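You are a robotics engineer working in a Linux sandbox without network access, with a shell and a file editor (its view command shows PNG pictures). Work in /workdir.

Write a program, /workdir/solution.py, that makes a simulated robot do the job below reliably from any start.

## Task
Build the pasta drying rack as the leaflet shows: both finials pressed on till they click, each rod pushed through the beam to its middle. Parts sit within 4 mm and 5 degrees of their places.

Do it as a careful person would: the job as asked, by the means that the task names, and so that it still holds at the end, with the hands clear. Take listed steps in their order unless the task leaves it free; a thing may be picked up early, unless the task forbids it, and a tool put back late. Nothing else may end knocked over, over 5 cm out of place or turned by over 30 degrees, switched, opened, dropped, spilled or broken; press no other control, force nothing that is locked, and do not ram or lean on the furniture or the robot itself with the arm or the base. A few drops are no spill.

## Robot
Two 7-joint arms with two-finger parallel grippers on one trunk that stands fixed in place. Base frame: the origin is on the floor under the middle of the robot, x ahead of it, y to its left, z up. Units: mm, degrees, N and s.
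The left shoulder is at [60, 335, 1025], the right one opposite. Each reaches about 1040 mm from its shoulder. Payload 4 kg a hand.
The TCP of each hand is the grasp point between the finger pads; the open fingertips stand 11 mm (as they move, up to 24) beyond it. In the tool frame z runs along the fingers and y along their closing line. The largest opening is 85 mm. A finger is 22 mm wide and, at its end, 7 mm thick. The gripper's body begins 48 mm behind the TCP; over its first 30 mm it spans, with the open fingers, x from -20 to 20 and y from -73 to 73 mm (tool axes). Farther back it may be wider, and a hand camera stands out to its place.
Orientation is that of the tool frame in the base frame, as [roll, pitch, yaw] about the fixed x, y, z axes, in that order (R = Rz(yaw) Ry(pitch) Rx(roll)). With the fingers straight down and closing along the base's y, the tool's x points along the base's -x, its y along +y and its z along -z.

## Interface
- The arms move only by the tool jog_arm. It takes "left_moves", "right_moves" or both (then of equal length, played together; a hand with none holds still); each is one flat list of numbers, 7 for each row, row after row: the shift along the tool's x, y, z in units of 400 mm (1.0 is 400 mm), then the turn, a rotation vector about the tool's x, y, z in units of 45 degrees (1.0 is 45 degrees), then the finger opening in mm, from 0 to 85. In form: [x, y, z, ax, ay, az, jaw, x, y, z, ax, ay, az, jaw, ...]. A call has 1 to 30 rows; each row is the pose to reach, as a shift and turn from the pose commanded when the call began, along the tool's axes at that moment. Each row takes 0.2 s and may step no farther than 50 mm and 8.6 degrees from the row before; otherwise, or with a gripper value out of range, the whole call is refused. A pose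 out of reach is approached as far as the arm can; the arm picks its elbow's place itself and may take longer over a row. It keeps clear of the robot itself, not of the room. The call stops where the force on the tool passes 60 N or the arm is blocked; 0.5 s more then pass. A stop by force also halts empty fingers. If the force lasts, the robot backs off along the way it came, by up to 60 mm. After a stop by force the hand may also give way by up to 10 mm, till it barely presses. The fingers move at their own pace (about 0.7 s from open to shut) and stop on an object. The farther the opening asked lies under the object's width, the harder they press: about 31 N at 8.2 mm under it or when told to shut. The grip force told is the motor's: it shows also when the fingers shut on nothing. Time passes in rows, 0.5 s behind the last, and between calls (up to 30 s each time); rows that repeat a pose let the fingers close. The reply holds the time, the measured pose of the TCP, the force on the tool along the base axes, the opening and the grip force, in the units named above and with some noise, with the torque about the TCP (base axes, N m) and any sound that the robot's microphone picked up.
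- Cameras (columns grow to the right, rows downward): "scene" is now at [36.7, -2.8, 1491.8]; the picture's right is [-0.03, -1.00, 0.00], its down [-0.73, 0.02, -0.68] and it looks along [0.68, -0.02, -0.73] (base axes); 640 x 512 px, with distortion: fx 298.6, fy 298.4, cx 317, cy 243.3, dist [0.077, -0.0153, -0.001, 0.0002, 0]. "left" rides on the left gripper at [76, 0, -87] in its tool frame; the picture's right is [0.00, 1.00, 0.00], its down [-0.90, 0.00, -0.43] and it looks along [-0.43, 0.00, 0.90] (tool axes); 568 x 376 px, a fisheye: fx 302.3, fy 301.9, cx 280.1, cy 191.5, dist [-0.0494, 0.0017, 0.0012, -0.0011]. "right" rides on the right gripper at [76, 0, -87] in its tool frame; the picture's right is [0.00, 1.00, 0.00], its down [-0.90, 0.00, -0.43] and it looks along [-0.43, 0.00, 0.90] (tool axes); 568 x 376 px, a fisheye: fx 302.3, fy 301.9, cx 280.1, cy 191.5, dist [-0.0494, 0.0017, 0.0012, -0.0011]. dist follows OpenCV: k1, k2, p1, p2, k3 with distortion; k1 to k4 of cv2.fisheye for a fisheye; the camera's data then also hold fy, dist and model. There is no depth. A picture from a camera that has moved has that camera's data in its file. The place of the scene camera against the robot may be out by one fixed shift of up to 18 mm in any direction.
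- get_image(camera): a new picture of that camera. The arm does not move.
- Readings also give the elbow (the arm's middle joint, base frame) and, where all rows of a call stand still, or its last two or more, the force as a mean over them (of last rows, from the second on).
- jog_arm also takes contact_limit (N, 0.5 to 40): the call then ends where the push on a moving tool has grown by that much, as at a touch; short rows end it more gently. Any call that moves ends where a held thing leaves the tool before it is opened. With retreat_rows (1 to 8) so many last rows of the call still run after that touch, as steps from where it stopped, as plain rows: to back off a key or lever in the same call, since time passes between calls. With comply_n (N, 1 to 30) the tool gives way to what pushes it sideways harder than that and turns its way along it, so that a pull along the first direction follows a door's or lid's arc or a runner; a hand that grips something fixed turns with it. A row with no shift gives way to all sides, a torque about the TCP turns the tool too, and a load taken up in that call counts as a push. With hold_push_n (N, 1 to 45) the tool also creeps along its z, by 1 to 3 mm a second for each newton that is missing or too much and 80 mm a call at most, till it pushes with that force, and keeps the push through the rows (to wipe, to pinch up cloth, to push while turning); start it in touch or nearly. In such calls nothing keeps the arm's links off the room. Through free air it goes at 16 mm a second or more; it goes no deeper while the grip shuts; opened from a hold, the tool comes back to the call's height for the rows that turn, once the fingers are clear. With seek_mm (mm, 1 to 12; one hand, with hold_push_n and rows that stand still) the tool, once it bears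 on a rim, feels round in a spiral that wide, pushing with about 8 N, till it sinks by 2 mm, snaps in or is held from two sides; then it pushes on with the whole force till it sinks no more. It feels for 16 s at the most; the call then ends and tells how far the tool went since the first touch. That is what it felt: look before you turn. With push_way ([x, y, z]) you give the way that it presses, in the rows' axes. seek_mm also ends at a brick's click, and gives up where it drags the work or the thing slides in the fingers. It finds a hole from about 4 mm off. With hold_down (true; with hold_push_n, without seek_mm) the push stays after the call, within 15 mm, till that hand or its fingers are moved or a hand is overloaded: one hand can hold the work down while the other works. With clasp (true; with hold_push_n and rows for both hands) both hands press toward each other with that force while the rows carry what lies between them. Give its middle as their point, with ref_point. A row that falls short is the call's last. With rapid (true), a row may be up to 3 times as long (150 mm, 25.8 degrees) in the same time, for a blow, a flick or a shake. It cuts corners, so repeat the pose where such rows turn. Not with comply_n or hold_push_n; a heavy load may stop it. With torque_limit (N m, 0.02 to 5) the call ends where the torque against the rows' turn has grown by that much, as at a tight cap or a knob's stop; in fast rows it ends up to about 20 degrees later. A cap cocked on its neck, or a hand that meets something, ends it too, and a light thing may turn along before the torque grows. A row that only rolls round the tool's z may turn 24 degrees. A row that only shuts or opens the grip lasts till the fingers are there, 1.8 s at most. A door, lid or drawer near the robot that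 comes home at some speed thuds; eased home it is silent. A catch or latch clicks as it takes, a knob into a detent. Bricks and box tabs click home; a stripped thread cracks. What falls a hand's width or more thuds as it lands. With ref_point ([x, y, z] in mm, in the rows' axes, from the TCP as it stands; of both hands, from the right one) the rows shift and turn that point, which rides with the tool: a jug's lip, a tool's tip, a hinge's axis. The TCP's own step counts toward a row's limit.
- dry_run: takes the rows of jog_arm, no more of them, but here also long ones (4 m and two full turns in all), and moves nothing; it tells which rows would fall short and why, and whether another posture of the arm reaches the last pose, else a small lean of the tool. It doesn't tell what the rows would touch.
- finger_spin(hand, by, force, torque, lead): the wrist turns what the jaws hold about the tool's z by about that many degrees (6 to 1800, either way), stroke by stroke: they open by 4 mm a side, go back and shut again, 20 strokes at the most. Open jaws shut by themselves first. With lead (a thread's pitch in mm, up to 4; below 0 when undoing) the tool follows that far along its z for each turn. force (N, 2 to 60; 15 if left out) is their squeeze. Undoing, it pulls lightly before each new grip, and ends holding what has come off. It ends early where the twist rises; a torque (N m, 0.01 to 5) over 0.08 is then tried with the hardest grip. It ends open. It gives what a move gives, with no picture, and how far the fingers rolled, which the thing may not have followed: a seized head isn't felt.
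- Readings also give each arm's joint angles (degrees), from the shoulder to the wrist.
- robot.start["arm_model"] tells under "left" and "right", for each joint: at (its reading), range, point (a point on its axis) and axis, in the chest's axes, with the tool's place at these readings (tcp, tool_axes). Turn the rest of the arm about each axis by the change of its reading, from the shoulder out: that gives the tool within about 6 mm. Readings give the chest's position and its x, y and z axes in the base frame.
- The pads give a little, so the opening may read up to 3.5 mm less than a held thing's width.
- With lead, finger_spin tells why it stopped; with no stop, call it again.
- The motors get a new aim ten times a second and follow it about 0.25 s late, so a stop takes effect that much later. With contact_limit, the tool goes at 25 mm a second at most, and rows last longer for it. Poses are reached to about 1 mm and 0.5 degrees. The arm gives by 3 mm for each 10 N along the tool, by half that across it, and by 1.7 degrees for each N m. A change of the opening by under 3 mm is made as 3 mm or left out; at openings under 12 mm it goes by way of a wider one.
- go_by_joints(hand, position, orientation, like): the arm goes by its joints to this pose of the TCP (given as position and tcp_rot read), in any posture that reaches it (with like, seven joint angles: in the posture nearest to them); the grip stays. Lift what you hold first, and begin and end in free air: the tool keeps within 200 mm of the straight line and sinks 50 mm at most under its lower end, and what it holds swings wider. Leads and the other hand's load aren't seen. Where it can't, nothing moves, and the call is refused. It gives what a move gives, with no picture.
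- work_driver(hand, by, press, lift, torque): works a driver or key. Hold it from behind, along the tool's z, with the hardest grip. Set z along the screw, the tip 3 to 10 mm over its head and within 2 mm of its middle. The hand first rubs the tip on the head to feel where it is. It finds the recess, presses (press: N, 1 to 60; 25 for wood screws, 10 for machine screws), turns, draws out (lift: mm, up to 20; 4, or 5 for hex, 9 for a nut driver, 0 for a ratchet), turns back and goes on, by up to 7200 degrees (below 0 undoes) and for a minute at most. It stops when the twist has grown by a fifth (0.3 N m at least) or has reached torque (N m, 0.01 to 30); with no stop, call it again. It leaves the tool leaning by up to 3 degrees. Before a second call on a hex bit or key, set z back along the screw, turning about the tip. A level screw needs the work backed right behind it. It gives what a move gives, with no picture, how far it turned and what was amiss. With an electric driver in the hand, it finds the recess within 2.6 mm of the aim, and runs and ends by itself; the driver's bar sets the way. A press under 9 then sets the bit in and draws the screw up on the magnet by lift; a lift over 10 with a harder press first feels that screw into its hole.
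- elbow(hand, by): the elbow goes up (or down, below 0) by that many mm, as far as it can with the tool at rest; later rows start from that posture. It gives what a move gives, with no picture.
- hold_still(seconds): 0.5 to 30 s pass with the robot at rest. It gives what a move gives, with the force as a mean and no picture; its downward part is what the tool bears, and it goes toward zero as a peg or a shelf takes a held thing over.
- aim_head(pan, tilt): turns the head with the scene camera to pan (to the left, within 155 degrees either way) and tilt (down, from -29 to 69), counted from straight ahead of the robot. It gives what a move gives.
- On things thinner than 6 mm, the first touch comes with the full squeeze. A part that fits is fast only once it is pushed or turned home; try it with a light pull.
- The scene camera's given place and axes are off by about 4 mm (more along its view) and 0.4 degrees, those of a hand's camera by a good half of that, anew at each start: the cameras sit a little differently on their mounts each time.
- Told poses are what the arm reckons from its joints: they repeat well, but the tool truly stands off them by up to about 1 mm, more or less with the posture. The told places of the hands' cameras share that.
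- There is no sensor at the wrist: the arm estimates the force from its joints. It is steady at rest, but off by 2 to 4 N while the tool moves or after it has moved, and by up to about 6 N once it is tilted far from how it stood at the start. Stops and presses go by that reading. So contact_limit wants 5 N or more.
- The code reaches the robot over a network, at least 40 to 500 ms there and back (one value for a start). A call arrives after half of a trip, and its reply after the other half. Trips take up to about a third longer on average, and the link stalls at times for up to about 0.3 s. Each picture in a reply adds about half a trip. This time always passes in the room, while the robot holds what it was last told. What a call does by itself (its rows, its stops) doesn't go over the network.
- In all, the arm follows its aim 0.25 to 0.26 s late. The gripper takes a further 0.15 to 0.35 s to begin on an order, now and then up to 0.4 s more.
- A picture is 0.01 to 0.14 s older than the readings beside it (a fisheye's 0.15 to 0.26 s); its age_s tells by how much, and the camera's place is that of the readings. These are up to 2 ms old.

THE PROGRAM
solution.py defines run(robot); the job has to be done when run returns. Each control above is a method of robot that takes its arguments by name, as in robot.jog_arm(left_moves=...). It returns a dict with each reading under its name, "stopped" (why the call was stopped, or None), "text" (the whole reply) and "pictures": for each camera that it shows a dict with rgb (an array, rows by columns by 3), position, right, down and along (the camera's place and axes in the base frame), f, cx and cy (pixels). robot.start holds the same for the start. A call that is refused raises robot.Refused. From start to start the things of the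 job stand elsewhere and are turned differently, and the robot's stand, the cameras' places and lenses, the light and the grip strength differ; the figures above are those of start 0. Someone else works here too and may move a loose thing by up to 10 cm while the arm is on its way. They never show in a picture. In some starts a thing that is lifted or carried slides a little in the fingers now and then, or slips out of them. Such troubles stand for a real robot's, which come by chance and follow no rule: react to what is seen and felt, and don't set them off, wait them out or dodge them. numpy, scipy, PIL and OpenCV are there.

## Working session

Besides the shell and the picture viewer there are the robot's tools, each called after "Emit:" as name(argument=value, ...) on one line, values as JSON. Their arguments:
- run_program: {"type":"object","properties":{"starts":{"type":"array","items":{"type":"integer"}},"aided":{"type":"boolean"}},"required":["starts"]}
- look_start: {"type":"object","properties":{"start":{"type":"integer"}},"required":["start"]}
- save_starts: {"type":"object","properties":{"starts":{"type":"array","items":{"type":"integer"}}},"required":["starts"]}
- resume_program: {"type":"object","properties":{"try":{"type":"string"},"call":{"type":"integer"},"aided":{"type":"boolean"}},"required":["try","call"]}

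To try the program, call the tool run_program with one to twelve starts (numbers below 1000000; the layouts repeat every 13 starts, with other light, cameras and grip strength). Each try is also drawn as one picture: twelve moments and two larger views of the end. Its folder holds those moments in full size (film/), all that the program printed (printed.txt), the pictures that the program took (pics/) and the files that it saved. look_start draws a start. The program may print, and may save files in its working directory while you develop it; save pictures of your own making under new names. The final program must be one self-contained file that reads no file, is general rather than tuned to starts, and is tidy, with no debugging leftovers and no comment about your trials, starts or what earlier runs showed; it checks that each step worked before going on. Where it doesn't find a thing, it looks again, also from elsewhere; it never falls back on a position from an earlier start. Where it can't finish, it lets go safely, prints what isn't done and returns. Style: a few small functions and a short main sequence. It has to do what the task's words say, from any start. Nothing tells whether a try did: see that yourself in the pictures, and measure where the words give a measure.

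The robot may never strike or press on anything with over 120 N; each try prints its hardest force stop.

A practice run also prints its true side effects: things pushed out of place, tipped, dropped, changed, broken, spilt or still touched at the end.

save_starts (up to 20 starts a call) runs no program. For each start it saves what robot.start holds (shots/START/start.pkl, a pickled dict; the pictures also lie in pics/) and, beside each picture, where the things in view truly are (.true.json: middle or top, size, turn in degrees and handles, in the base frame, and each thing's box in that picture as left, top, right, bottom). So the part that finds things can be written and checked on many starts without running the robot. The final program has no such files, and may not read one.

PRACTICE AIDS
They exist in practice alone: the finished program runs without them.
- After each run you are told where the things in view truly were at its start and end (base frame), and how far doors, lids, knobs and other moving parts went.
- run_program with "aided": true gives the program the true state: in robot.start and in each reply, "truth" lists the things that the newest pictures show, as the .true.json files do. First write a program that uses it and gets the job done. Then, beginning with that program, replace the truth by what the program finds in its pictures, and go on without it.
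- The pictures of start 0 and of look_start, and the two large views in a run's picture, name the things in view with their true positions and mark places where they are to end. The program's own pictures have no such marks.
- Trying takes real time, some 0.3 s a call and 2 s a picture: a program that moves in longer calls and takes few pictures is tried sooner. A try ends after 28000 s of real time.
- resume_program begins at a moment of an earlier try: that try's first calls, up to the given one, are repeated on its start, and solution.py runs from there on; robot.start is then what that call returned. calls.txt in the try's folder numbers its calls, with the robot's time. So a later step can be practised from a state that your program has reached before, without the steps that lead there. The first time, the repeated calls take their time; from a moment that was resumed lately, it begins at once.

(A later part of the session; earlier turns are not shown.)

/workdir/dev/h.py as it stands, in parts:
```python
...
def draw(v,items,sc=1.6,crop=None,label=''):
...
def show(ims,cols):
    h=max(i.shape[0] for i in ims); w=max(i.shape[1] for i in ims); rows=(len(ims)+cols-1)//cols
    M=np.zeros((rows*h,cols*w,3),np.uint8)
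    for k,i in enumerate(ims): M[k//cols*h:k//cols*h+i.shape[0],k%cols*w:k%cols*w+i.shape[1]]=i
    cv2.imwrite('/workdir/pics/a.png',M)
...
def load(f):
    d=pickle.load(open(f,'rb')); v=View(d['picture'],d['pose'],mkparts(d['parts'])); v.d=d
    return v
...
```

```bash
cd /workdir; cat dev/dbg.py dev/inj.py dev/mk.sh dev/lg.sh dev/h.py dev/sv.py dev/st5.py; ls runs; ls runs/027* | head -30
```

```text
import pickle,time,traceback
_LOG=open('log.txt','w')
def log(*a): print(*a,file=_LOG,flush=True)
def LOG(a, tag, extra=''):
    r = a.reply; h = a.side
    more = {k: v for k, v in r.items() if k not in ('stopped', 'text', 't', 'truth', 'pictures') and not k.startswith(('left_', 'right_', 'chest', 'head', 'left joints', 'right joints', 'stopped'))}
    log(f"  {r['t']:6.1f} {h[0]} {tag} {r[h+'_position']} F{r[h+'_force']} w{r[h+'_width']}/{r[h+'_finger_force']} q{np.round(a.q).astype(int).tolist()} {extra} {(r['stopped'] or '')[:220]} {more or ''}")
def _wrap(cls, name, after):
    old = getattr(cls, name)
    def new(self, *a, **k):
        try: out = old(self, *a, **k)
        except Exception as e:
            log('  EXC', name, type(e).__name__, str(e)[:150]); raise
        after(self, out, a, k); return out
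    setattr(cls, name, new)
def r1(v,n=1): return np.round(v,n).tolist()
def six(T): return np.concatenate([T[:3,3],turn_of(T)])
_wrap(Arm, 'swing', lambda s, o, a, k: LOG(s, 'gbj', 'dq %d'%np.abs(a[0]-s.q).max()))
_wrap(Arm, 'move', lambda s, o, a, k: LOG(s, 'move', ('e%s'%r1(six(inv(a[0])@s.pose)) if a and a[0] is not None else '')+(' cl' if 'contact_limit' in k else '')))
NV=[0]
_init=View.__init__
def _vinit(self,picture,*a,**k):
    _init(self,picture,*a,**k); self.picture=picture; self.number=NV[0]; NV[0]+=1
View.__init__=_vinit
_fit=View.fit
def _vfit(self,parts,slack,pivot=None):
    t=time.process_time(); M,share=_fit(self,parts,slack,pivot); t=time.process_time()-t
    P=pose(parts[0].pose[:3,3]) if pivot is None else pivot
    name=getattr(parts[0].kind,'name','pads')+('+%d'%(len(parts)-1) if len(parts)>1 else '')
    log(f"     fit v{self.number} {name} s{slack[0]} share {share:.2f} d{r1(six(inv(P)@M@P))} at {r1((M@parts[0].pose)[:3,3])} {t:.1f}s")
    if not hasattr(self,'fits'): self.fits=[]
    self.fits.append(dict(name=name,parts=desc(parts),move=M,slack=slack,pivot=pivot,share=share,others=desc([p for p in self.parts if p not in parts])))
    save(self)
    return M,share
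View.fit=_vfit
def desc(parts): return [(getattr(p.kind,'name',None) or float(p.kind.solids[0].corners[:,1].min()*2),p.pose) for p in parts]
def save(v):
    pickle.dump(dict(picture=v.picture,pose=v.pose,fits=getattr(v,'fits',[]),parts=desc(v.parts)),open('v%03d.pkl'%v.number,'wb'))
_wrap(Cell,'look',lambda s,o,a,k:(log('     look v%d'%o.number),save(o)))

class Counted:
    def __init__(s,r): s.r=r; s.n=0; s.start=r.start; s.Refused=r.Refused; s.truth=None
    def __getattr__(s,name):
        def call(**k):
            s.n+=1; out=getattr(s.r,name)(**k)
            if name=='get_image' and 'truth' in out:
                s.truth=out['truth']; log('      T',truthline(out['truth']))
            if name in('hold_still','get_image') and 'heard' in out: log('   HEARD',out['heard'])
            return out
        return call
WANT=lambda t:t['centre'][2]>775 and t['name'].split()[-1] in('beam','rod','finial')
def resumed(robot,s,step):
    now=dict(robot.start); robot.start.update(pickle.load(open(f'/workdir/shots/{s}/start.pkl','rb')))
    c=Cell(robot)
    for a in c.arms: a.read(robot.hold_still(seconds=0.5))
    far=pose((3000,0,0))
    c.built=[Part(BASE,far,np.eye(4))]+[Part(k,far,seat) for k,seat in STEPS[:step]]
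    c.place_rack(c.table@pose((315,590,753.5)))
    c.survey()
    return c

def truthline(truth):
    beam=[t for t in truth if t['name'].endswith('beam') and abs(t['centre'][2]-932)<4]; out=[]; xs=[]
    for t in truth:
        n=t['name'].split()[-1]
        if n=='rod' and beam and abs(t['centre'][2]-932)<3:
            a=heading(beam[0]['yaw']-90); a=a*np.sign(a[0]+1e-9); d=np.subtract(t['centre'],beam[0]['centre'])
            if abs(d@a)<20: xs.append('%.0f:%.1f'%(d@np.cross(Z,a),d@a)); continue
        if t['centre'][2]>775 and n in('beam','rod','finial','upright') and not(n=='upright' and beam) or n=='base':
            out.append(f"{n[:3]} {[int(v) for v in t['centre']]} {int(t['yaw'])} {t['tilt']}")
    return ' | '.join(out)+' X '+' '.join(xs)
_build_in=build_in
def build_in(cell,kind,seat):
    log('STEP',[s is seat for _,s in STEPS].index(True),kind.name,cell.robot.n)
    try: return _build_in(cell,kind,seat)
    except (Trouble,cell.robot.Refused) as e: log('TROUBLE',type(e).__name__,str(e)[:200],[f.name for f in traceback.extract_tb(e.__traceback__) if f.name not in('new','call')][2:]); raise
def _note(name,after=None):
    old=globals()[name]
    def new(*a,**k):
        log('  >',name); out=old(*a,**k)
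        if after: log('  <',name,after(out,a))
        return out
    globals()[name]=new
for _n in('nudge_rod','shift_rod','press_home','hand_over','put_down','slide_rod','line_up','withdraw'): _note(_n)
_note('sight_seated',lambda o,a:r1(six(o))); _note('start_rod',lambda o,a:o); _note('press',lambda o,a:o); _note('overlook',lambda o,a:(o.side,r1(six(inv(a[0].rack)@o.pose),0)))
_note('refine',lambda o,a:(round(o,2),a[1].lie is a[1].kind,r1(six(a[1].pose),0)))
_finish=finish
def finish(cell):
    log('STEP 13 finish',cell.robot.n)
    try: return _finish(cell)
    except (Trouble,cell.robot.Refused) as e: log('TROUBLE',type(e).__name__,str(e)[:200]); raise
_note('plan_taking',lambda o,a:o and (o.arm.side,o.grip,r1(six(o.at))))
_wrap(Cell,'survey',lambda s,o,a,k:log('  SURVEY',r1(six(s.rack)),[(p.kind.name[:3],*r1(p.pose[:3,3],0)) for p in s.loose]))
_run=run
def run(robot):
    robot=Counted(robot); _run(robot); log('END',robot.n)


_IR=None; _DROP=[None]
def _drop(arm):
    _DROP[0]=None; log('  DROP',arm.part.kind.name,r1(arm.part.pose[:3,3],0))
    arm.move(jaw=min(arm.part.kind.size)+10); arm.move(jaw=0)
_fetch=fetch
def fetch(cell,kind,seat):
    global _IR
    if _IR is None: _IR=np.random.default_rng(int(abs(np.sum(cell.robot.start['pictures']['scene']['rgb'].astype(int)))))
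    arm=_fetch(cell,kind,seat)
    if not cell.setbacks and _IR.uniform()<(0.22 if kind is ROD else 0.4):
        _DROP[0]=int(_IR.integers(0,3))
        if _DROP[0]==0: _drop(arm)
    return arm
_swing=Arm.swing
def _sw(self,q):
    if self.part and _DROP[0]:
        _DROP[0]-=1
        if _DROP[0]==0:
            _swing(self,self.q+_IR.uniform(0.3,1)*(q-self.q)); _drop(self)
    _swing(self,q)
Arm.swing=_sw
#!/bin/sh
cd /workdir/dev && cat core.py parts.py vision.py job.py act.py dbg.py ${1:+$1.py} > ../solution.py
#!/bin/sh
# lg.sh run from to : compact log between STEP numbers
awk -v a="$2" -v b="$3" '/^STEP/{s=$2} s!=""&&s>=a&&s<=b' /workdir/runs/$1/log.txt | grep -v ' gbj \|look v' | sed 's/ q\[[^]]*\]//; s/, /,/g; s/  */ /g' | cut -c1-${4:-170}
import sys,pickle,glob,json,time,os,re
sys.path.insert(0,'/workdir/dev')
exec(''.join(open('/workdir/dev/%s.py'%n).read() for n in ('core','parts','vision','job','act')))
from lay import things
np.set_printoptions(precision=2,suppress=True,linewidth=200)
KINDS={k.name:k for k in (BASE,UPRIGHT,BEAM,FINIAL,ROD)}; KINDS['pads']=OPEN_PADS
def start(s): return pickle.load(open(f'/workdir/shots/{s}/start.pkl','rb'))
def draw(v,items,sc=1.6,crop=None,label=''):
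    im=cv2.resize(np.clip(v.rgb,0,255).astype(np.uint8)[...,::-1],None,fx=sc,fy=sc,interpolation=cv2.INTER_CUBIC)
    for parts,move,col in items:
        p,_=v.outline(parts,move)
        if len(p):
          for u in (v.pixels(p)+.5)*sc-.5: cv2.circle(im,(int(u[0]*16),int(u[1]*16)),14,col,-1,cv2.LINE_AA,4)
    if crop: im=im[int(crop[1]*sc):int(crop[3]*sc),int(crop[0]*sc):int(crop[2]*sc)].copy()
    cv2.putText(im,str(label),(5,20),0,0.7,(0,255,255),2)
    return im
def show(ims,cols):
    h=max(i.shape[0] for i in ims); w=max(i.shape[1] for i in ims); rows=(len(ims)+cols-1)//cols
    M=np.zeros((rows*h,cols*w,3),np.uint8)
    for k,i in enumerate(ims): M[k//cols*h:k//cols*h+i.shape[0],k%cols*w:k%cols*w+i.shape[1]]=i
    cv2.imwrite('/workdir/pics/a.png',M)
def six(T): return np.concatenate([T[:3,3],turn_of(T)])
def mkparts(l): return [Part(KINDS[n] if isinstance(n,str) else SimpleNamespace(name='hand',solids=fingers(round(abs(n)))),T) for n,T in l]
def load(f):
    d=pickle.load(open(f,'rb')); v=View(d['picture'],d['pose'],mkparts(d['parts'])); v.d=d
    return v
class FakeRobot:
    class Refused(Exception): pass
    def __init__(self,s): self.start=start(s)
def fake(s,log=False):
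    """Cell whose arms move by the model alone."""
    c=Cell.__new__(Cell); r=c.robot=FakeRobot(s); c.loose=[]; c.built=[]; c.setbacks=0
    c.arms=L,R=Arm(r,'left'),Arm(r,'right'); L.other,R.other=R,L
    c.table=find_table([View(r.start['pictures']['scene'])]); c.fixed=furniture(c.table); c.path=[]
    def setq(a,q):
        a.q=q; (at,),(Rm,),_,_=a.forward(q[None]); a.pose=frame(at,Rm[:,2],Rm[:,0]); c.path.append((a.side[0],*at.round().astype(int).tolist()))
        if a.part: a.part.pose=a.pose@a.held
    for a in c.arms: a.swing=lambda q,a=a:setq(a,q)
    c.setq=setq
    return c
# sv.py run view[:fit] ... : draw saved views with before (red) / after (green) outlines
from h import *
ims=[]; run=sys.argv[1]; sc=float(os.environ.get('SC',1.5))
for a in sys.argv[2:]:
    n,*k=a.split(':'); v=load(f'/workdir/runs/{run}/v{int(n):03d}.pkl'); items=[]; lab=a
    for i in map(int,k):
        f=v.d['fits'][i]; parts=mkparts(f['parts']); v.parts=mkparts(f['others'])+parts
        items+=[(parts,f['move'],(0,255,0))]; lab+=' %s %.2f'%(f['name'],f['share'])
    ims.append(draw(v,items,sc,label=lab))
show(ims,int(os.environ.get('COLS',2)))
import re,glob,sys
for d in sorted(glob.glob('/workdir/runs/%s_*'%sys.argv[1])):
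    out=[]
    for l in open(d+'/log.txt'):
        if l.startswith('STEP'):
            st=l.split()[1]
        if 'DROP' in l: out.append('\n   s%s D %s'%(st,l.split('DROP')[1].strip().replace('.0','').replace(', ',',')))
        if l.startswith('TROUBLE'):
            t=l[16:].split('[')[0].strip(); t=t.replace('the ','').replace('lies within reach','').replace(' hand has lost its part','-lost')
            if out and out[-1].rstrip('+')=='|'+t: out[-1]+='+'
            else: out.append('|'+t)
    print(d[-2:],' '.join(out))
002_start12
003_start0
004_start0
005_start0
006_start0
007_start0
008_start0
009_start0
010_start0
011_start0
012_start0
013_start0
014_start0
015_start0
016_start0
017_start0
018_start0
018_start12
019_start0
019_start1
019_start10
019_start12
019_start2
019_start3
019_start4
019_start5
019_start6
019_start7
019_start8
019_start9
020_start0
021_start0
022_start0
023_start1
023_start12
023_start4
023_start7
024_start1
024_start12
024_start4
024_start7
025_start14
025_start15
025_start16
025_start17
025_start18
025_start19
025_start20
025_start21
025_start22
025_start23
025_start24
025_start25
026_start26
026_start27
026_start28
026_start29
026_start30
026_start31
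026_start32
026_start33
026_start34
026_start35
026_start36
026_start37
027_start38
027_start39
027_start40
027_start41
027_start42
027_start43
027_start44
027_start45
027_start46
027_start47
027_start48
027_start49
runs/027_start38:
calls.txt
film
film.png
log.txt
pics
printed.txt
solution.py
v002.pkl
v003.pkl
v004.pkl
v005.pkl
v006.pkl
v007.pkl
v008.pkl
v009.pkl
v010.pkl
v011.pkl
v012.pkl
v013.pkl
v014.pkl
v015.pkl
v016.pkl
v017.pkl
v018.pkl
v019.pkl
v020.pkl
v021.pkl
v022.pkl
v023.pkl
```

View /workdir/runs/027_start44/film.png

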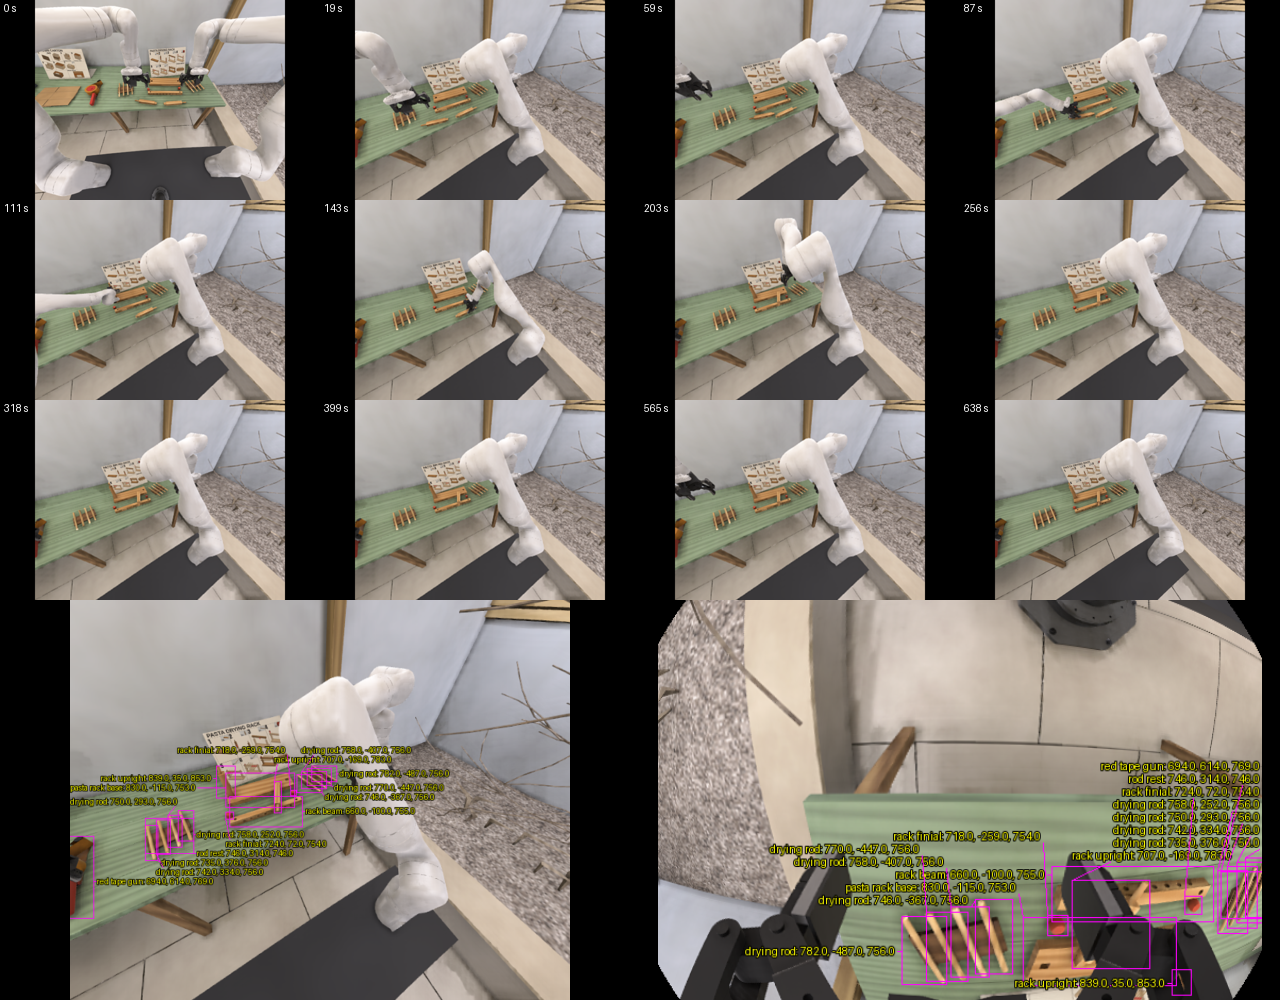

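```bash
cd /workdir; python dev/st5.py 027; python dev/st3.py 025 026 027; cat dev/st3.py
```

```text
38 
   s0 D upright [238,644,933] |left-lost 
   s1 D upright [537,503,917] |left hand was held up: None+ 
   s2 D beam [436,596,1042] |left-lost |no beam +++++
39 
   s1 D upright [583,-136,845] |right-lost 
   s3 D finial [722,22,947] |left-lost 
   s12 D rod [681,-314,912] |right-lost |rod does not go in
40 
   s0 D upright [771,163,891] |left-lost |no upright ++++++
41 
   s8 D rod [705,273,847] |left-lost |right-lost
42 
   s0 D upright [722,98,895] |left-lost |no upright ++++++
43 
   s1 D upright [753,-146,876] |right-lost |no upright +++++
44 |upright is not where it was 
   s1 D upright [714,-182,862] |right-lost |no upright +++++
45 
   s1 D upright [707,-11,1014] |right-lost |no upright +++++
46 
   s1 D upright [590,-259,846] |right-lost 
   s3 D finial [529,15,844] |left-lost 
   s8 D rod [695,46,914] |right-lost |fingers missed rod++++ 
   s12 D rod [698,-378,935] |right-lost
47 
   s2 D beam [690,-25,845] |right-lost 
   s3 D finial [764,161,1019] |left-lost |no finial ++++++
48 
   s0 D upright [573,148,845] |left-lost 
   s2 D beam [725,29,1000] |left-lost 
   s4 D finial [863,-226,888] |right-lost |no finial +++++
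49 
   s0 D upright [673,51,861] |left-lost |upright does not go in |right-lost 
   s10 D rod [611,-163,949] |right-lost |no rod ++++++
025_start14 STEP 2 beam 81 grip 40.7 [671, -109, 770] then [] move 
025_start15 STEP 10 rod 351 grip 43.8 [682, -376, 770] then [(9.5, 'g', [339, 30, 916]), (10.8, 'g', [219, 48, 950]), (12.0, 'g', [222, 38, 916])] swing
025_start16 STEP 4 finial 160 grip 40.0 [522, -202, 769] then [(1.8, 'm', [520, -202, 858])] swing
025_start18 STEP 6 rod 304 grip 29.7 [663, 362, 770] then [(2.1, 'm', [664, 363, 860])] swing
025_start18 STEP 7 rod 368 grip 29.7 [671, 322, 769] then [] move 
026_start26 STEP 5 rod 187 grip 31.1 [672, 424, 769] then [(2.0, 'm', [672, 422, 860]), (5.3, 'g', [656, 227, 871])] swing
026_start33 STEP 12 rod 375 grip 37.0 [695, -579, 769] then [(2.2, 'm', [694, -578, 860])] swing
026_start37 STEP 12 rod 357 grip 27.0 [570, -425, 769] then [] move 
027_start38 STEP 0 upright 16 grip 40.6 [250, 568, 768] then [(1.9, 'm', [249, 568, 859]), (3.9, 'g', [230, 649, 951]), (5.2, 'm', [230, 648, 951])] move 
027_start38 STEP 2 beam 191 grip 40.8 [428, 473, 769] then [(5.0, 'g', [438, 565, 1032]), (6.3, 'g', [429, 602, 1055]), (7.6, 'm', [429, 602, 1055])] move 
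027_start39 STEP 1 upright 44 grip 34.0 [584, -152, 769] then [(1.9, 'm', [582, -152, 859]), (3.1, 'm', [583, -152, 859])] move 
027_start39 STEP 3 finial 145 grip 34.6 [662, 89, 768] then [(3.6, 'g', [694, 20, 915]), (5.0, 'g', [721, 22, 960]), (6.2, 'm', [720, 23, 962])] move 
027_start39 STEP 12 rod 495 grip 33.8 [739, -363, 770] then [(2.1, 'm', [740, -362, 861]), (4.5, 'g', [732, -294, 924]), (5.7, 'm', [732, -294, 924])] move 
027_start40 STEP 0 upright 17 grip 32.0 [598, 49, 768] then [(4.9, 'g', [740, 173, 915]), (6.9, 'g', [763, 168, 909]), (8.2, 'm', [763, 168, 909])] move 
027_start41 STEP 8 rod 284 grip 38.6 [640, 243, 770] then [(1.8, 'm', [640, 243, 860]), (2.9, 'm', [640, 242, 860])] move 
027_start41 STEP 10 rod 369 grip 38.7 [682, -377, 771] then [] move 
027_start42 STEP 0 upright 17 grip 41.9 [569, 149, 768] then [(1.8, 'm', [569, 148, 858]), (6.1, 'g', [712, 107, 911]), (7.3, 'm', [713, 107, 911])] move 
027_start43 STEP 1 upright 42 grip 36.9 [564, -229, 768] then [(1.9, 'm', [563, -229, 859]), (6.1, 'g', [742, -155, 891]), (7.5, 'm', [742, -155, 891])] move 
027_start44 STEP 1 upright 62 grip 23.4 [530, -196, 768] then [(1.8, 'm', [529, -196, 859]), (8.7, 'g', [699, -185, 876]), (9.9, 'm', [699, -185, 876])] move 
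027_start45 STEP 1 upright 42 grip 27.8 [568, -184, 769] then [(1.9, 'm', [567, -184, 859]), (6.6, 'g', [693, -25, 1015]), (7.9, 'm', [693, -25, 1015])] move 
027_start46 STEP 1 upright 59 grip 27.9 [591, -274, 768] then [(2.2, 'm', [591, -274, 859]), (3.4, 'm', [591, -274, 859])] move 
027_start46 STEP 3 finial 166 grip 27.6 [529, 15, 768] then [(2.3, 'm', [529, 16, 858]), (3.7, 'm', [529, 15, 858])] move 
027_start46 STEP 8 rod 337 grip 27.9 [638, 156, 770] then [(2.9, 'm', [638, 154, 859]), (5.6, 'g', [627, 24, 932]), (7.0, 'm', [627, 25, 932])] move 
027_start46 STEP 12 rod 665 grip 27.6 [694, -578, 770] then [(2.9, 'm', [694, -579, 858]), (5.4, 'g', [753, -381, 949]), (7.6, 'm', [754, -380, 950])] move 
027_start47 STEP 2 beam 72 grip 22.5 [690, -34, 769] then [(1.9, 'm', [690, -35, 858]), (3.2, 'm', [690, -34, 859])] move 
027_start47 STEP 3 finial 125 grip 22.8 [674, 213, 767] then [(5.5, 'g', [752, 167, 998]), (6.9, 'g', [764, 161, 1033]), (8.2, 'm', [764, 162, 1032])] move 
027_start48 STEP 0 upright 17 grip 38.7 [572, 162, 769] then [(1.8, 'm', [571, 163, 859]), (2.9, 'm', [571, 163, 859])] move 
027_start48 STEP 2 beam 93 grip 38.6 [651, -10, 770] then [(3.5, 'g', [700, 20, 976]), (4.6, 'g', [723, 39, 1014]), (5.8, 'm', [723, 39, 1014])] move 
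027_start48 STEP 4 finial 193 grip 39.4 [854, -227, 768] then [(1.8, 'm', [854, -226, 858]), (3.3, 'g', [863, -226, 901]), (4.4, 'm', [863, -226, 900])] move 
027_start49 STEP 0 upright 17 grip 42.6 [558, 1, 769] then [(4.2, 'g', [631, 38, 871]), (5.9, 'g', [668, 63, 877]), (7.2, 'm', [668, 63, 878])] move 
027_start49 STEP 9 rod 450 grip 43.2 [582, -442, 770] then [(2.1, 'm', [582, -441, 860])] swing
027_start49 STEP 10 rod 514 grip 43.0 [716, -442, 770] then [(5.5, 'g', [655, -224, 936]), (6.6, 'g', [662, -185, 957]), (7.9, 'm', [662, -185, 957])] move 
import re,glob,sys
for d in sorted(sum([glob.glob('/workdir/runs/%s_*'%a) for a in sys.argv[1:]],[])):
    try: L=open(d+'/log.txt').read().split('\n')
    except OSError: continue
    step=''; hist=[]
    for l in L:
        if l.startswith('STEP'): step=l
        m=re.match(r' +([\d.]+) ([lr]) (\w+) (\[.*?\]) F.* w([\d.]+)/([\d.]+)',l)
        if m: hist.append((float(m[1]),m[2],m[3],[round(x) for x in eval(m[4])],float(m[5]),float(m[6])))
        if 'EXC' in l and 'lost' in l:
            k=len(hist)-1
            while k and hist[k-1][5]>10 and hist[k-1][4]>5: k-=1
            print(d[-11:],step,'grip',hist[k][5],hist[k][3],'then',[(round(h[0]-hist[k][0],1),h[2][0],h[3]) for h in hist[k+1:]][-3:],l[6:11])
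```

```bash
cd /workdir; for s in 38 40 42 43 44 45 47 48 49; do echo == $s; awk '/DROP/{buf=""} {buf=buf"\n"$0} END{print buf}' runs/027_start$s/log.txt | grep 'look v\|SURVEY\|TROUBLE' | head -14 | cut -c1-60 | sed 's/ *look //' | tr '\n' ' ' | cut -c1-420; echo; done; cat dev/lay.py | head -30
```

```text
== 38
TROUBLE Trouble the left hand has lost its part ['insert', ' v39 v40 v41 v42 v43 v44 v45 v46 v47   SURVEY [451.5, 619.4, 751.9, -0.1, 0.1, 52.4] [('fin', 279 TROUBLE Trouble no beam lies within reach ['fetch', 'fetch'] v48 v49 

== 40
TROUBLE Trouble the left hand has lost its part ['insert', ' v8 v9 v10   SURVEY [805.3, -48.0, 753.4, -0.0, -0.1, -14.7] [('bea', 6 v11 v12 v13 v14 TROUBLE Trouble no upright lies within reach ['fetch', 'fetc v15 v16 v17   SURVEY [805.4, -48.0, 753.4, -0.0, -0.1, -14.8] [('bea', 6 

== 42
TROUBLE Trouble the left hand has lost its part ['insert', ' v8 v9 v10   SURVEY [786.6, -68.8, 753.8, -0.0, -0.1, 2.5] [('bea', 638 v11 v12 v13 v14 TROUBLE Trouble no upright lies within reach ['fetch', 'fetc v15 v16 v17   SURVEY [786.8, -69.5, 753.6, -0.0, -0.1, 2.6] [('bea', 638 

== 43
TROUBLE Trouble the right hand has lost its part ['insert',  v12 v13 v14 v15 v16 v17 v18 v19 v20   SURVEY [792.3, -35.9, 752.6, 0.0, 0.0, -16.6] [('bea', 651 TROUBLE Trouble no upright lies within reach ['fetch', 'fetc v21 v22 

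== 44
TROUBLE Trouble the right hand has lost its part ['insert',  v16 v17 v18 v19 v20 v21 v22 v23 v24   SURVEY [832.2, -112.5, 753.5, 0.0, 0.0, -3.6] [('bea', 659 TROUBLE Trouble no upright lies within reach ['fetch', 'fetc v25 v26 

== 45
TROUBLE Trouble the right hand has lost its part ['insert',  v12 v13 v14 v15 v16 v17 v18 v19 v20   SURVEY [768.6, -65.1, 753.2, 0.0, -0.0, -12.5] [('bea', 62 TROUBLE Trouble no upright lies within reach ['fetch', 'fetc v21 v22 

== 47
TROUBLE Trouble the left hand has lost its part ['insert', ' v24 v25 v26 v27 v28 v29 v30 v31 v32   SURVEY [828.4, 9.3, 753.3, 0.0, -0.0, 11.0] [('fin', 763.0 v33 v34 v35 

== 48
TROUBLE Trouble the right hand has lost its part ['insert',  v35 v36 v37   SURVEY [789.8, 9.9, 753.1, 0.0, -0.0, 19.2] [('fin', 559.0 TROUBLE Trouble no finial lies within reach ['fetch', 'fetch v38 v39 v40   SURVEY [789.3, 9.8, 753.1, 0.0, -0.0, 19.1] [('fin', 902.0 TROUBLE Trouble no finial lies within reach ['fetch', 'fetch v41 v42 v43 

== 49
TROUBLE Trouble the right hand has lost its part ['insert',  v84 v85 v86 v87 v88 v89 v90 v91 v92   SURVEY [774.3, -72.2, 752.9, -0.0, 0.0, -14.7] [('rod', 68 v93 v94 v95 

import json,glob,pickle,numpy as np
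def things(s):
    out={}
    for f in sorted(glob.glob(f'/workdir/shots/{s}/pics/*.true.json')):
        for t in json.load(open(f))['things']:
            out[(t['name'],tuple(t['centre']))]=t
    return list(out.values())
if __name__=='__main__':
  for s in range(13):
    st=pickle.load(open(f'/workdir/shots/{s}/start.pkl','rb'))
    print('START',s,'L',st['left_position'],'R',st['right_position'],st['head pan, tilt'])
    T=things(s)
    for n in ('base','beam','upright','finial','rod'):
        print('   ',n,[(int(t['centre'][0]),int(t['centre'][1]),int(t['yaw'])) for t in T if n in t['name']])
```

```bash
cd /workdir/dev; cat > t40.py <<'E'
from h import *
ims=[]
for a in sys.argv[1:]:
    r,n=a.split(':'); v=load(f'/workdir/runs/{r if "_" in r else "027_start"+r}/v{int(n):03d}.pkl'); ims.append(draw(v,[],1.0,label=a))
show(ims,3)
E
python t40.py 38:40 40:9 42:9 43:13 44:17 45:13 47:25 48:36 49:85
```

```text
(no output)
```

View /workdir/pics/a.png

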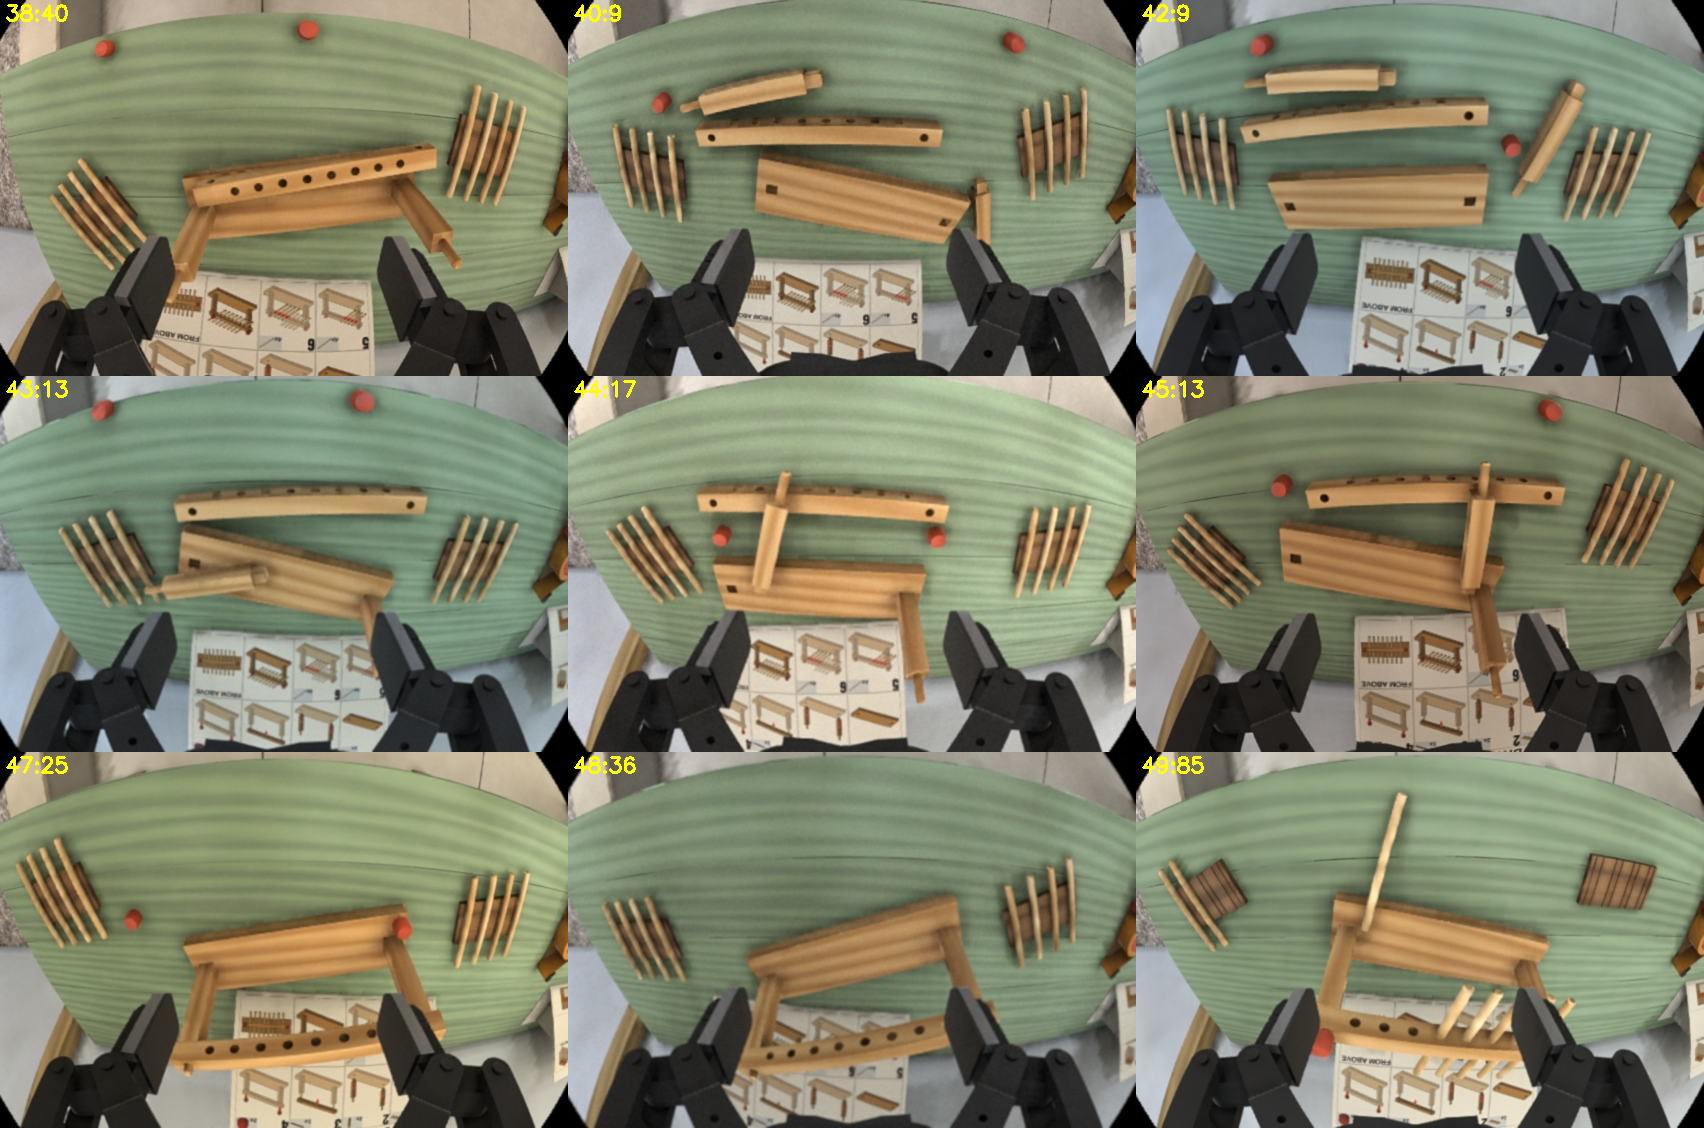

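```bash
cd /workdir; echo 38; grep -n -B7 'held up' runs/027_start38/log.txt | grep -v 'look v' | sed 's/, /,/g; s/  */ /g' | cut -c1-190 | head -20; echo 46; grep -n -B9 'TROUBLE.*missed' runs/027_start46/log.txt | grep -v 'look v\| T ' | sed 's/ q\[[^]]*\]//; s/, /,/g; s/  */ /g' | cut -c1-150 | head -20; grep 'plan_taking (\|refine (' runs/027_start46/log.txt | sed 's/, /,/g; s/  */ /g' | tail -n 130 | grep -n 'plan_taking' -A1 | cut -c1-110 | head -40
```

```text
38
243- 188.3 l gbj [460.2,515.7,919.0] F[-1.2,0.8,-1.3] w28.2/41.3 q[20,36,16,112,55,58,-59] dq 0 
244- 194.0 l gbj [528.1,492.2,932.2] F[-0.9,0.9,-1.3] w28.2/40.9 q[16,31,8,128,97,49,12] dq 0 
245- DROP upright [537.0,503.0,917.0]
246- 195.3 l move [528.2,492.3,932.3] F[-0.9,0.9,-0.3] w38.1/0.1 q[16,31,8,128,97,49,12] 
247- 196.9 l move [528.1,492.3,932.2] F[-1.2,1.0,-0.2] w28.2/40.9 q[16,31,8,128,97,49,12] 
248- 198.4 l gbj [536.1,476.4,933.7] F[3.0,0.1,5.7] w28.2/40.7 q[17,30,8,130,105,48,20] dq 1 
249- 199.3 l move [535.3,476.6,933.8] F[2.5,-0.3,11.7] w28.2/40.4 q[17,30,8,130,104,47,22] e[-4.3,-1.6,-2.0,0.4,-0.3,-0.5] 
250:TROUBLE Trouble the left hand was held up: None ['insert','go']
--
650- fit v26 base+1 s2 share 0.94 d[1.2,0.8,-1.2,-0.1,-0.0,-0.0] at [451.8,618.7,752.3] 0.1s
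651- fit v26 base+1 s6 share 0.92 d[1.0,1.6,-1.5,-0.2,-0.0,-0.0] at [451.5,619.5,752.0] 0.1s
652- fit v26 upright s1 share 0.30 d[0.0,-0.2,-0.1,0.1,0.1,-0.1] at [538.9,486.0,913.7] 0.0s
653- fit v26 upright s7 share 0.47 d[-7.0,-0.1,3.5,0.1,5.9,-0.2] at [542.0,490.2,916.4] 0.0s
654- > line_up
655- 293.2 l move [561.1,516.0,901.1] F[0.6,4.6,15.4] w28.2/40.3 q[45,56,58,130,144,23,-32] e[-10.4,0.5,0.1,-0.1,-0.8,-0.3] 
656:TROUBLE Trouble the left hand was held up: None ['insert','line_up','go']
46
806- > refine
807- fit v61 rod s4 share 0.95 d[-0.5,-0.6,-0.5,0.0,0.0,-0.0] at [669.4,42.4,754.7] 0.0s
808- fit v61 rod s4 share 0.95 d[-1.3,-0.8,-0.6,-0.0,0.0,-0.0] at [668.5,42.2,755.4] 0.0s
809- < refine (np.float64(0.95),True,[669.0,42.0,755.0,-0.0,0.0,16.0])
810- 824.4 r move [598.8,22.9,807.2] F[1.1,0.3,0.1] w27.5/0.0 e[-0.0,-0.1,-0.4,0.1,0.0,0.3] 
811- 826.8 r move [598.6,23.0,768.6] F[-0.1,-1.0,1.9] w27.5/0.1 e[-0.6,-0.3,-0.2,0.1,0.0,0.3] cl 
812- 828.5 r move [599.5,23.8,773.6] F[-0.1,-1.1,4.9] w0.0/17.7 
813- 830.5 r move [599.4,23.8,773.9] F[0.8,-0.6,0.4] w28.1/0.1 
814:TROUBLE Trouble the fingers missed the rod ['fetch','fetch','grip_part','grasp']
--
868- > refine
869- fit v66 rod s4 share 0.96 d[0.2,-0.3,-0.4,0.0,-0.0,-0.1] at [667.2,51.4,754.9] 0.0s
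870- fit v66 rod s4 share 0.96 d[-0.4,-0.5,-0.5,0.0,-0.0,-0.1] at [666.5,51.2,755.5] 0.0s
871- < refine (np.float64(0.96),True,[667.0,51.0,756.0,0.0,-0.0,15.0])
872- 902.4 r move [597.1,32.1,806.8] F[0.1,0.4,0.1] w28.4/0.0 e[-0.2,0.2,0.1,0.1,-0.0,-0.1] 
873- 904.8 r move [597.5,32.3,768.7] F[2.1,0.2,1.5] w28.4/0.1 e[-0.0,0.1,0.5,0.0,-0.0,-0.1] cl 
874- 906.5 r move [598.0,33.1,773.6] F[2.5,0.0,5.0] w0.0/18.6 
875- 908.4 r move [597.8,33.2,773.8] F[2.5,0.5,0.1] w28.1/0.0 
876:TROUBLE Trouble the fingers missed the rod ['fetch','fetch','grip_part','grasp']
--
6: < plan_taking ('left',(-15,45,0),[581.3,-1.0,753.9,-69.8,69.0,69.7])
7- < refine (np.float64(0.92),True,[584.0,1.0,754.0,-70.0,69.0,70.0])
8: < plan_taking ('right',(-15,32,15),[588.0,-261.0,754.0,65.6,71.6,-65.5])
9- < refine (np.float64(0.9),True,[590.0,-259.0,755.0,66.0,72.0,-65.0])
--
23: < plan_taking ('right',(-15,45,0),[580.5,-266.5,754.0,83.4,58.9,-83.4])
24- < refine (np.float64(0.9),True,[582.0,-266.0,755.0,83.0,59.0,-83.0])
25: < plan_taking ('left',(-10,30,15),[659.1,-189.8,754.9,-0.0,-0.0,-2.5])
26- < refine (np.float64(0.98),True,[661.0,-190.0,755.0,-0.0,0.0,-3.0])
27: < plan_taking ('left',(0,35,0),[527.1,13.0,753.9,0.0,-0.0,8.8])
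28- < refine (np.float64(1.0),True,[529.0,15.0,754.0,0.0,-0.0,9.0])
--
41: < plan_taking ('right',(0,35,0),[526.4,13.5,753.9,0.0,-0.0,28.8])
42- < refine (np.float64(0.96),True,[528.0,14.0,754.0,0.0,0.0,29.0])
43: < plan_taking ('right',(0,35,0),[523.4,-196.0,754.0,-0.0,-0.0,68.7])
44- < refine (np.float64(0.83),True,[524.0,-194.0,754.0,-0.0,0.0,69.0])
45: < plan_taking ('right',(-72,54,0),[661.8,298.4,756.0,-0.0,-0.0,20.0])
46- < refine (np.float64(1.0),True,[662.0,298.0,756.0,-0.0,-0.0,20.0])
47: < plan_taking ('right',(-72,54,0),[675.7,258.8,756.0,0.0,-0.0,20.0])
48- < refine (np.float64(1.0),True,[677.0,259.0,756.0,0.0,-0.0,20.0])
49: < plan_taking ('right',(-72,54,0),[693.3,220.4,756.0,-0.0,0.0,20.0])
50- < refine (np.float64(1.0),True,[692.0,220.0,756.0,-0.0,0.0,20.0])
51: < plan_taking ('right',(-72,54,0),[706.1,180.5,756.0,-0.0,0.0,19.9])
52- < refine (np.float64(1.0),True,[705.0,180.0,756.0,-0.0,0.0,20.0])
--
59: < plan_taking ('right',(-72,54,0),[673.1,49.7,755.8,0.0,-0.0,15.9])
60- < refine (np.float64(0.97),True,[670.0,43.0,755.0,0.0,0.0,16.0])
--
68: < plan_taking ('right',(-72,54,0),[668.4,57.4,755.8,-0.0,0.0,14.9])
69- < refine (np.float64(0.95),True,[667.0,52.0,755.0,0.0,0.0,15.0])
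--
77: < plan_taking ('right',(-72,54,0),[670.0,54.0,755.8,0.0,-0.0,15.2])
78- < refine (np.float64(0.97),True,[668.0,49.0,755.0,0.0,0.0,15.0])
--
85: < plan_taking ('right',(-72,54,0),[670.4,54.9,755.8,-0.0,-0.0,14.5])
86- < refine (np.float64(0.95),True,[669.0,49.0,755.0,0.0,0.0,15.0])
--
100: < plan_taking ('right',(-72,54,0),[679.2,34.9,755.9,-0.0,0.0,14.1])
101- < refine (np.float64(0.97),True,[673.0,38.0,755.0,-0.0,0.0,14.0])
--
```

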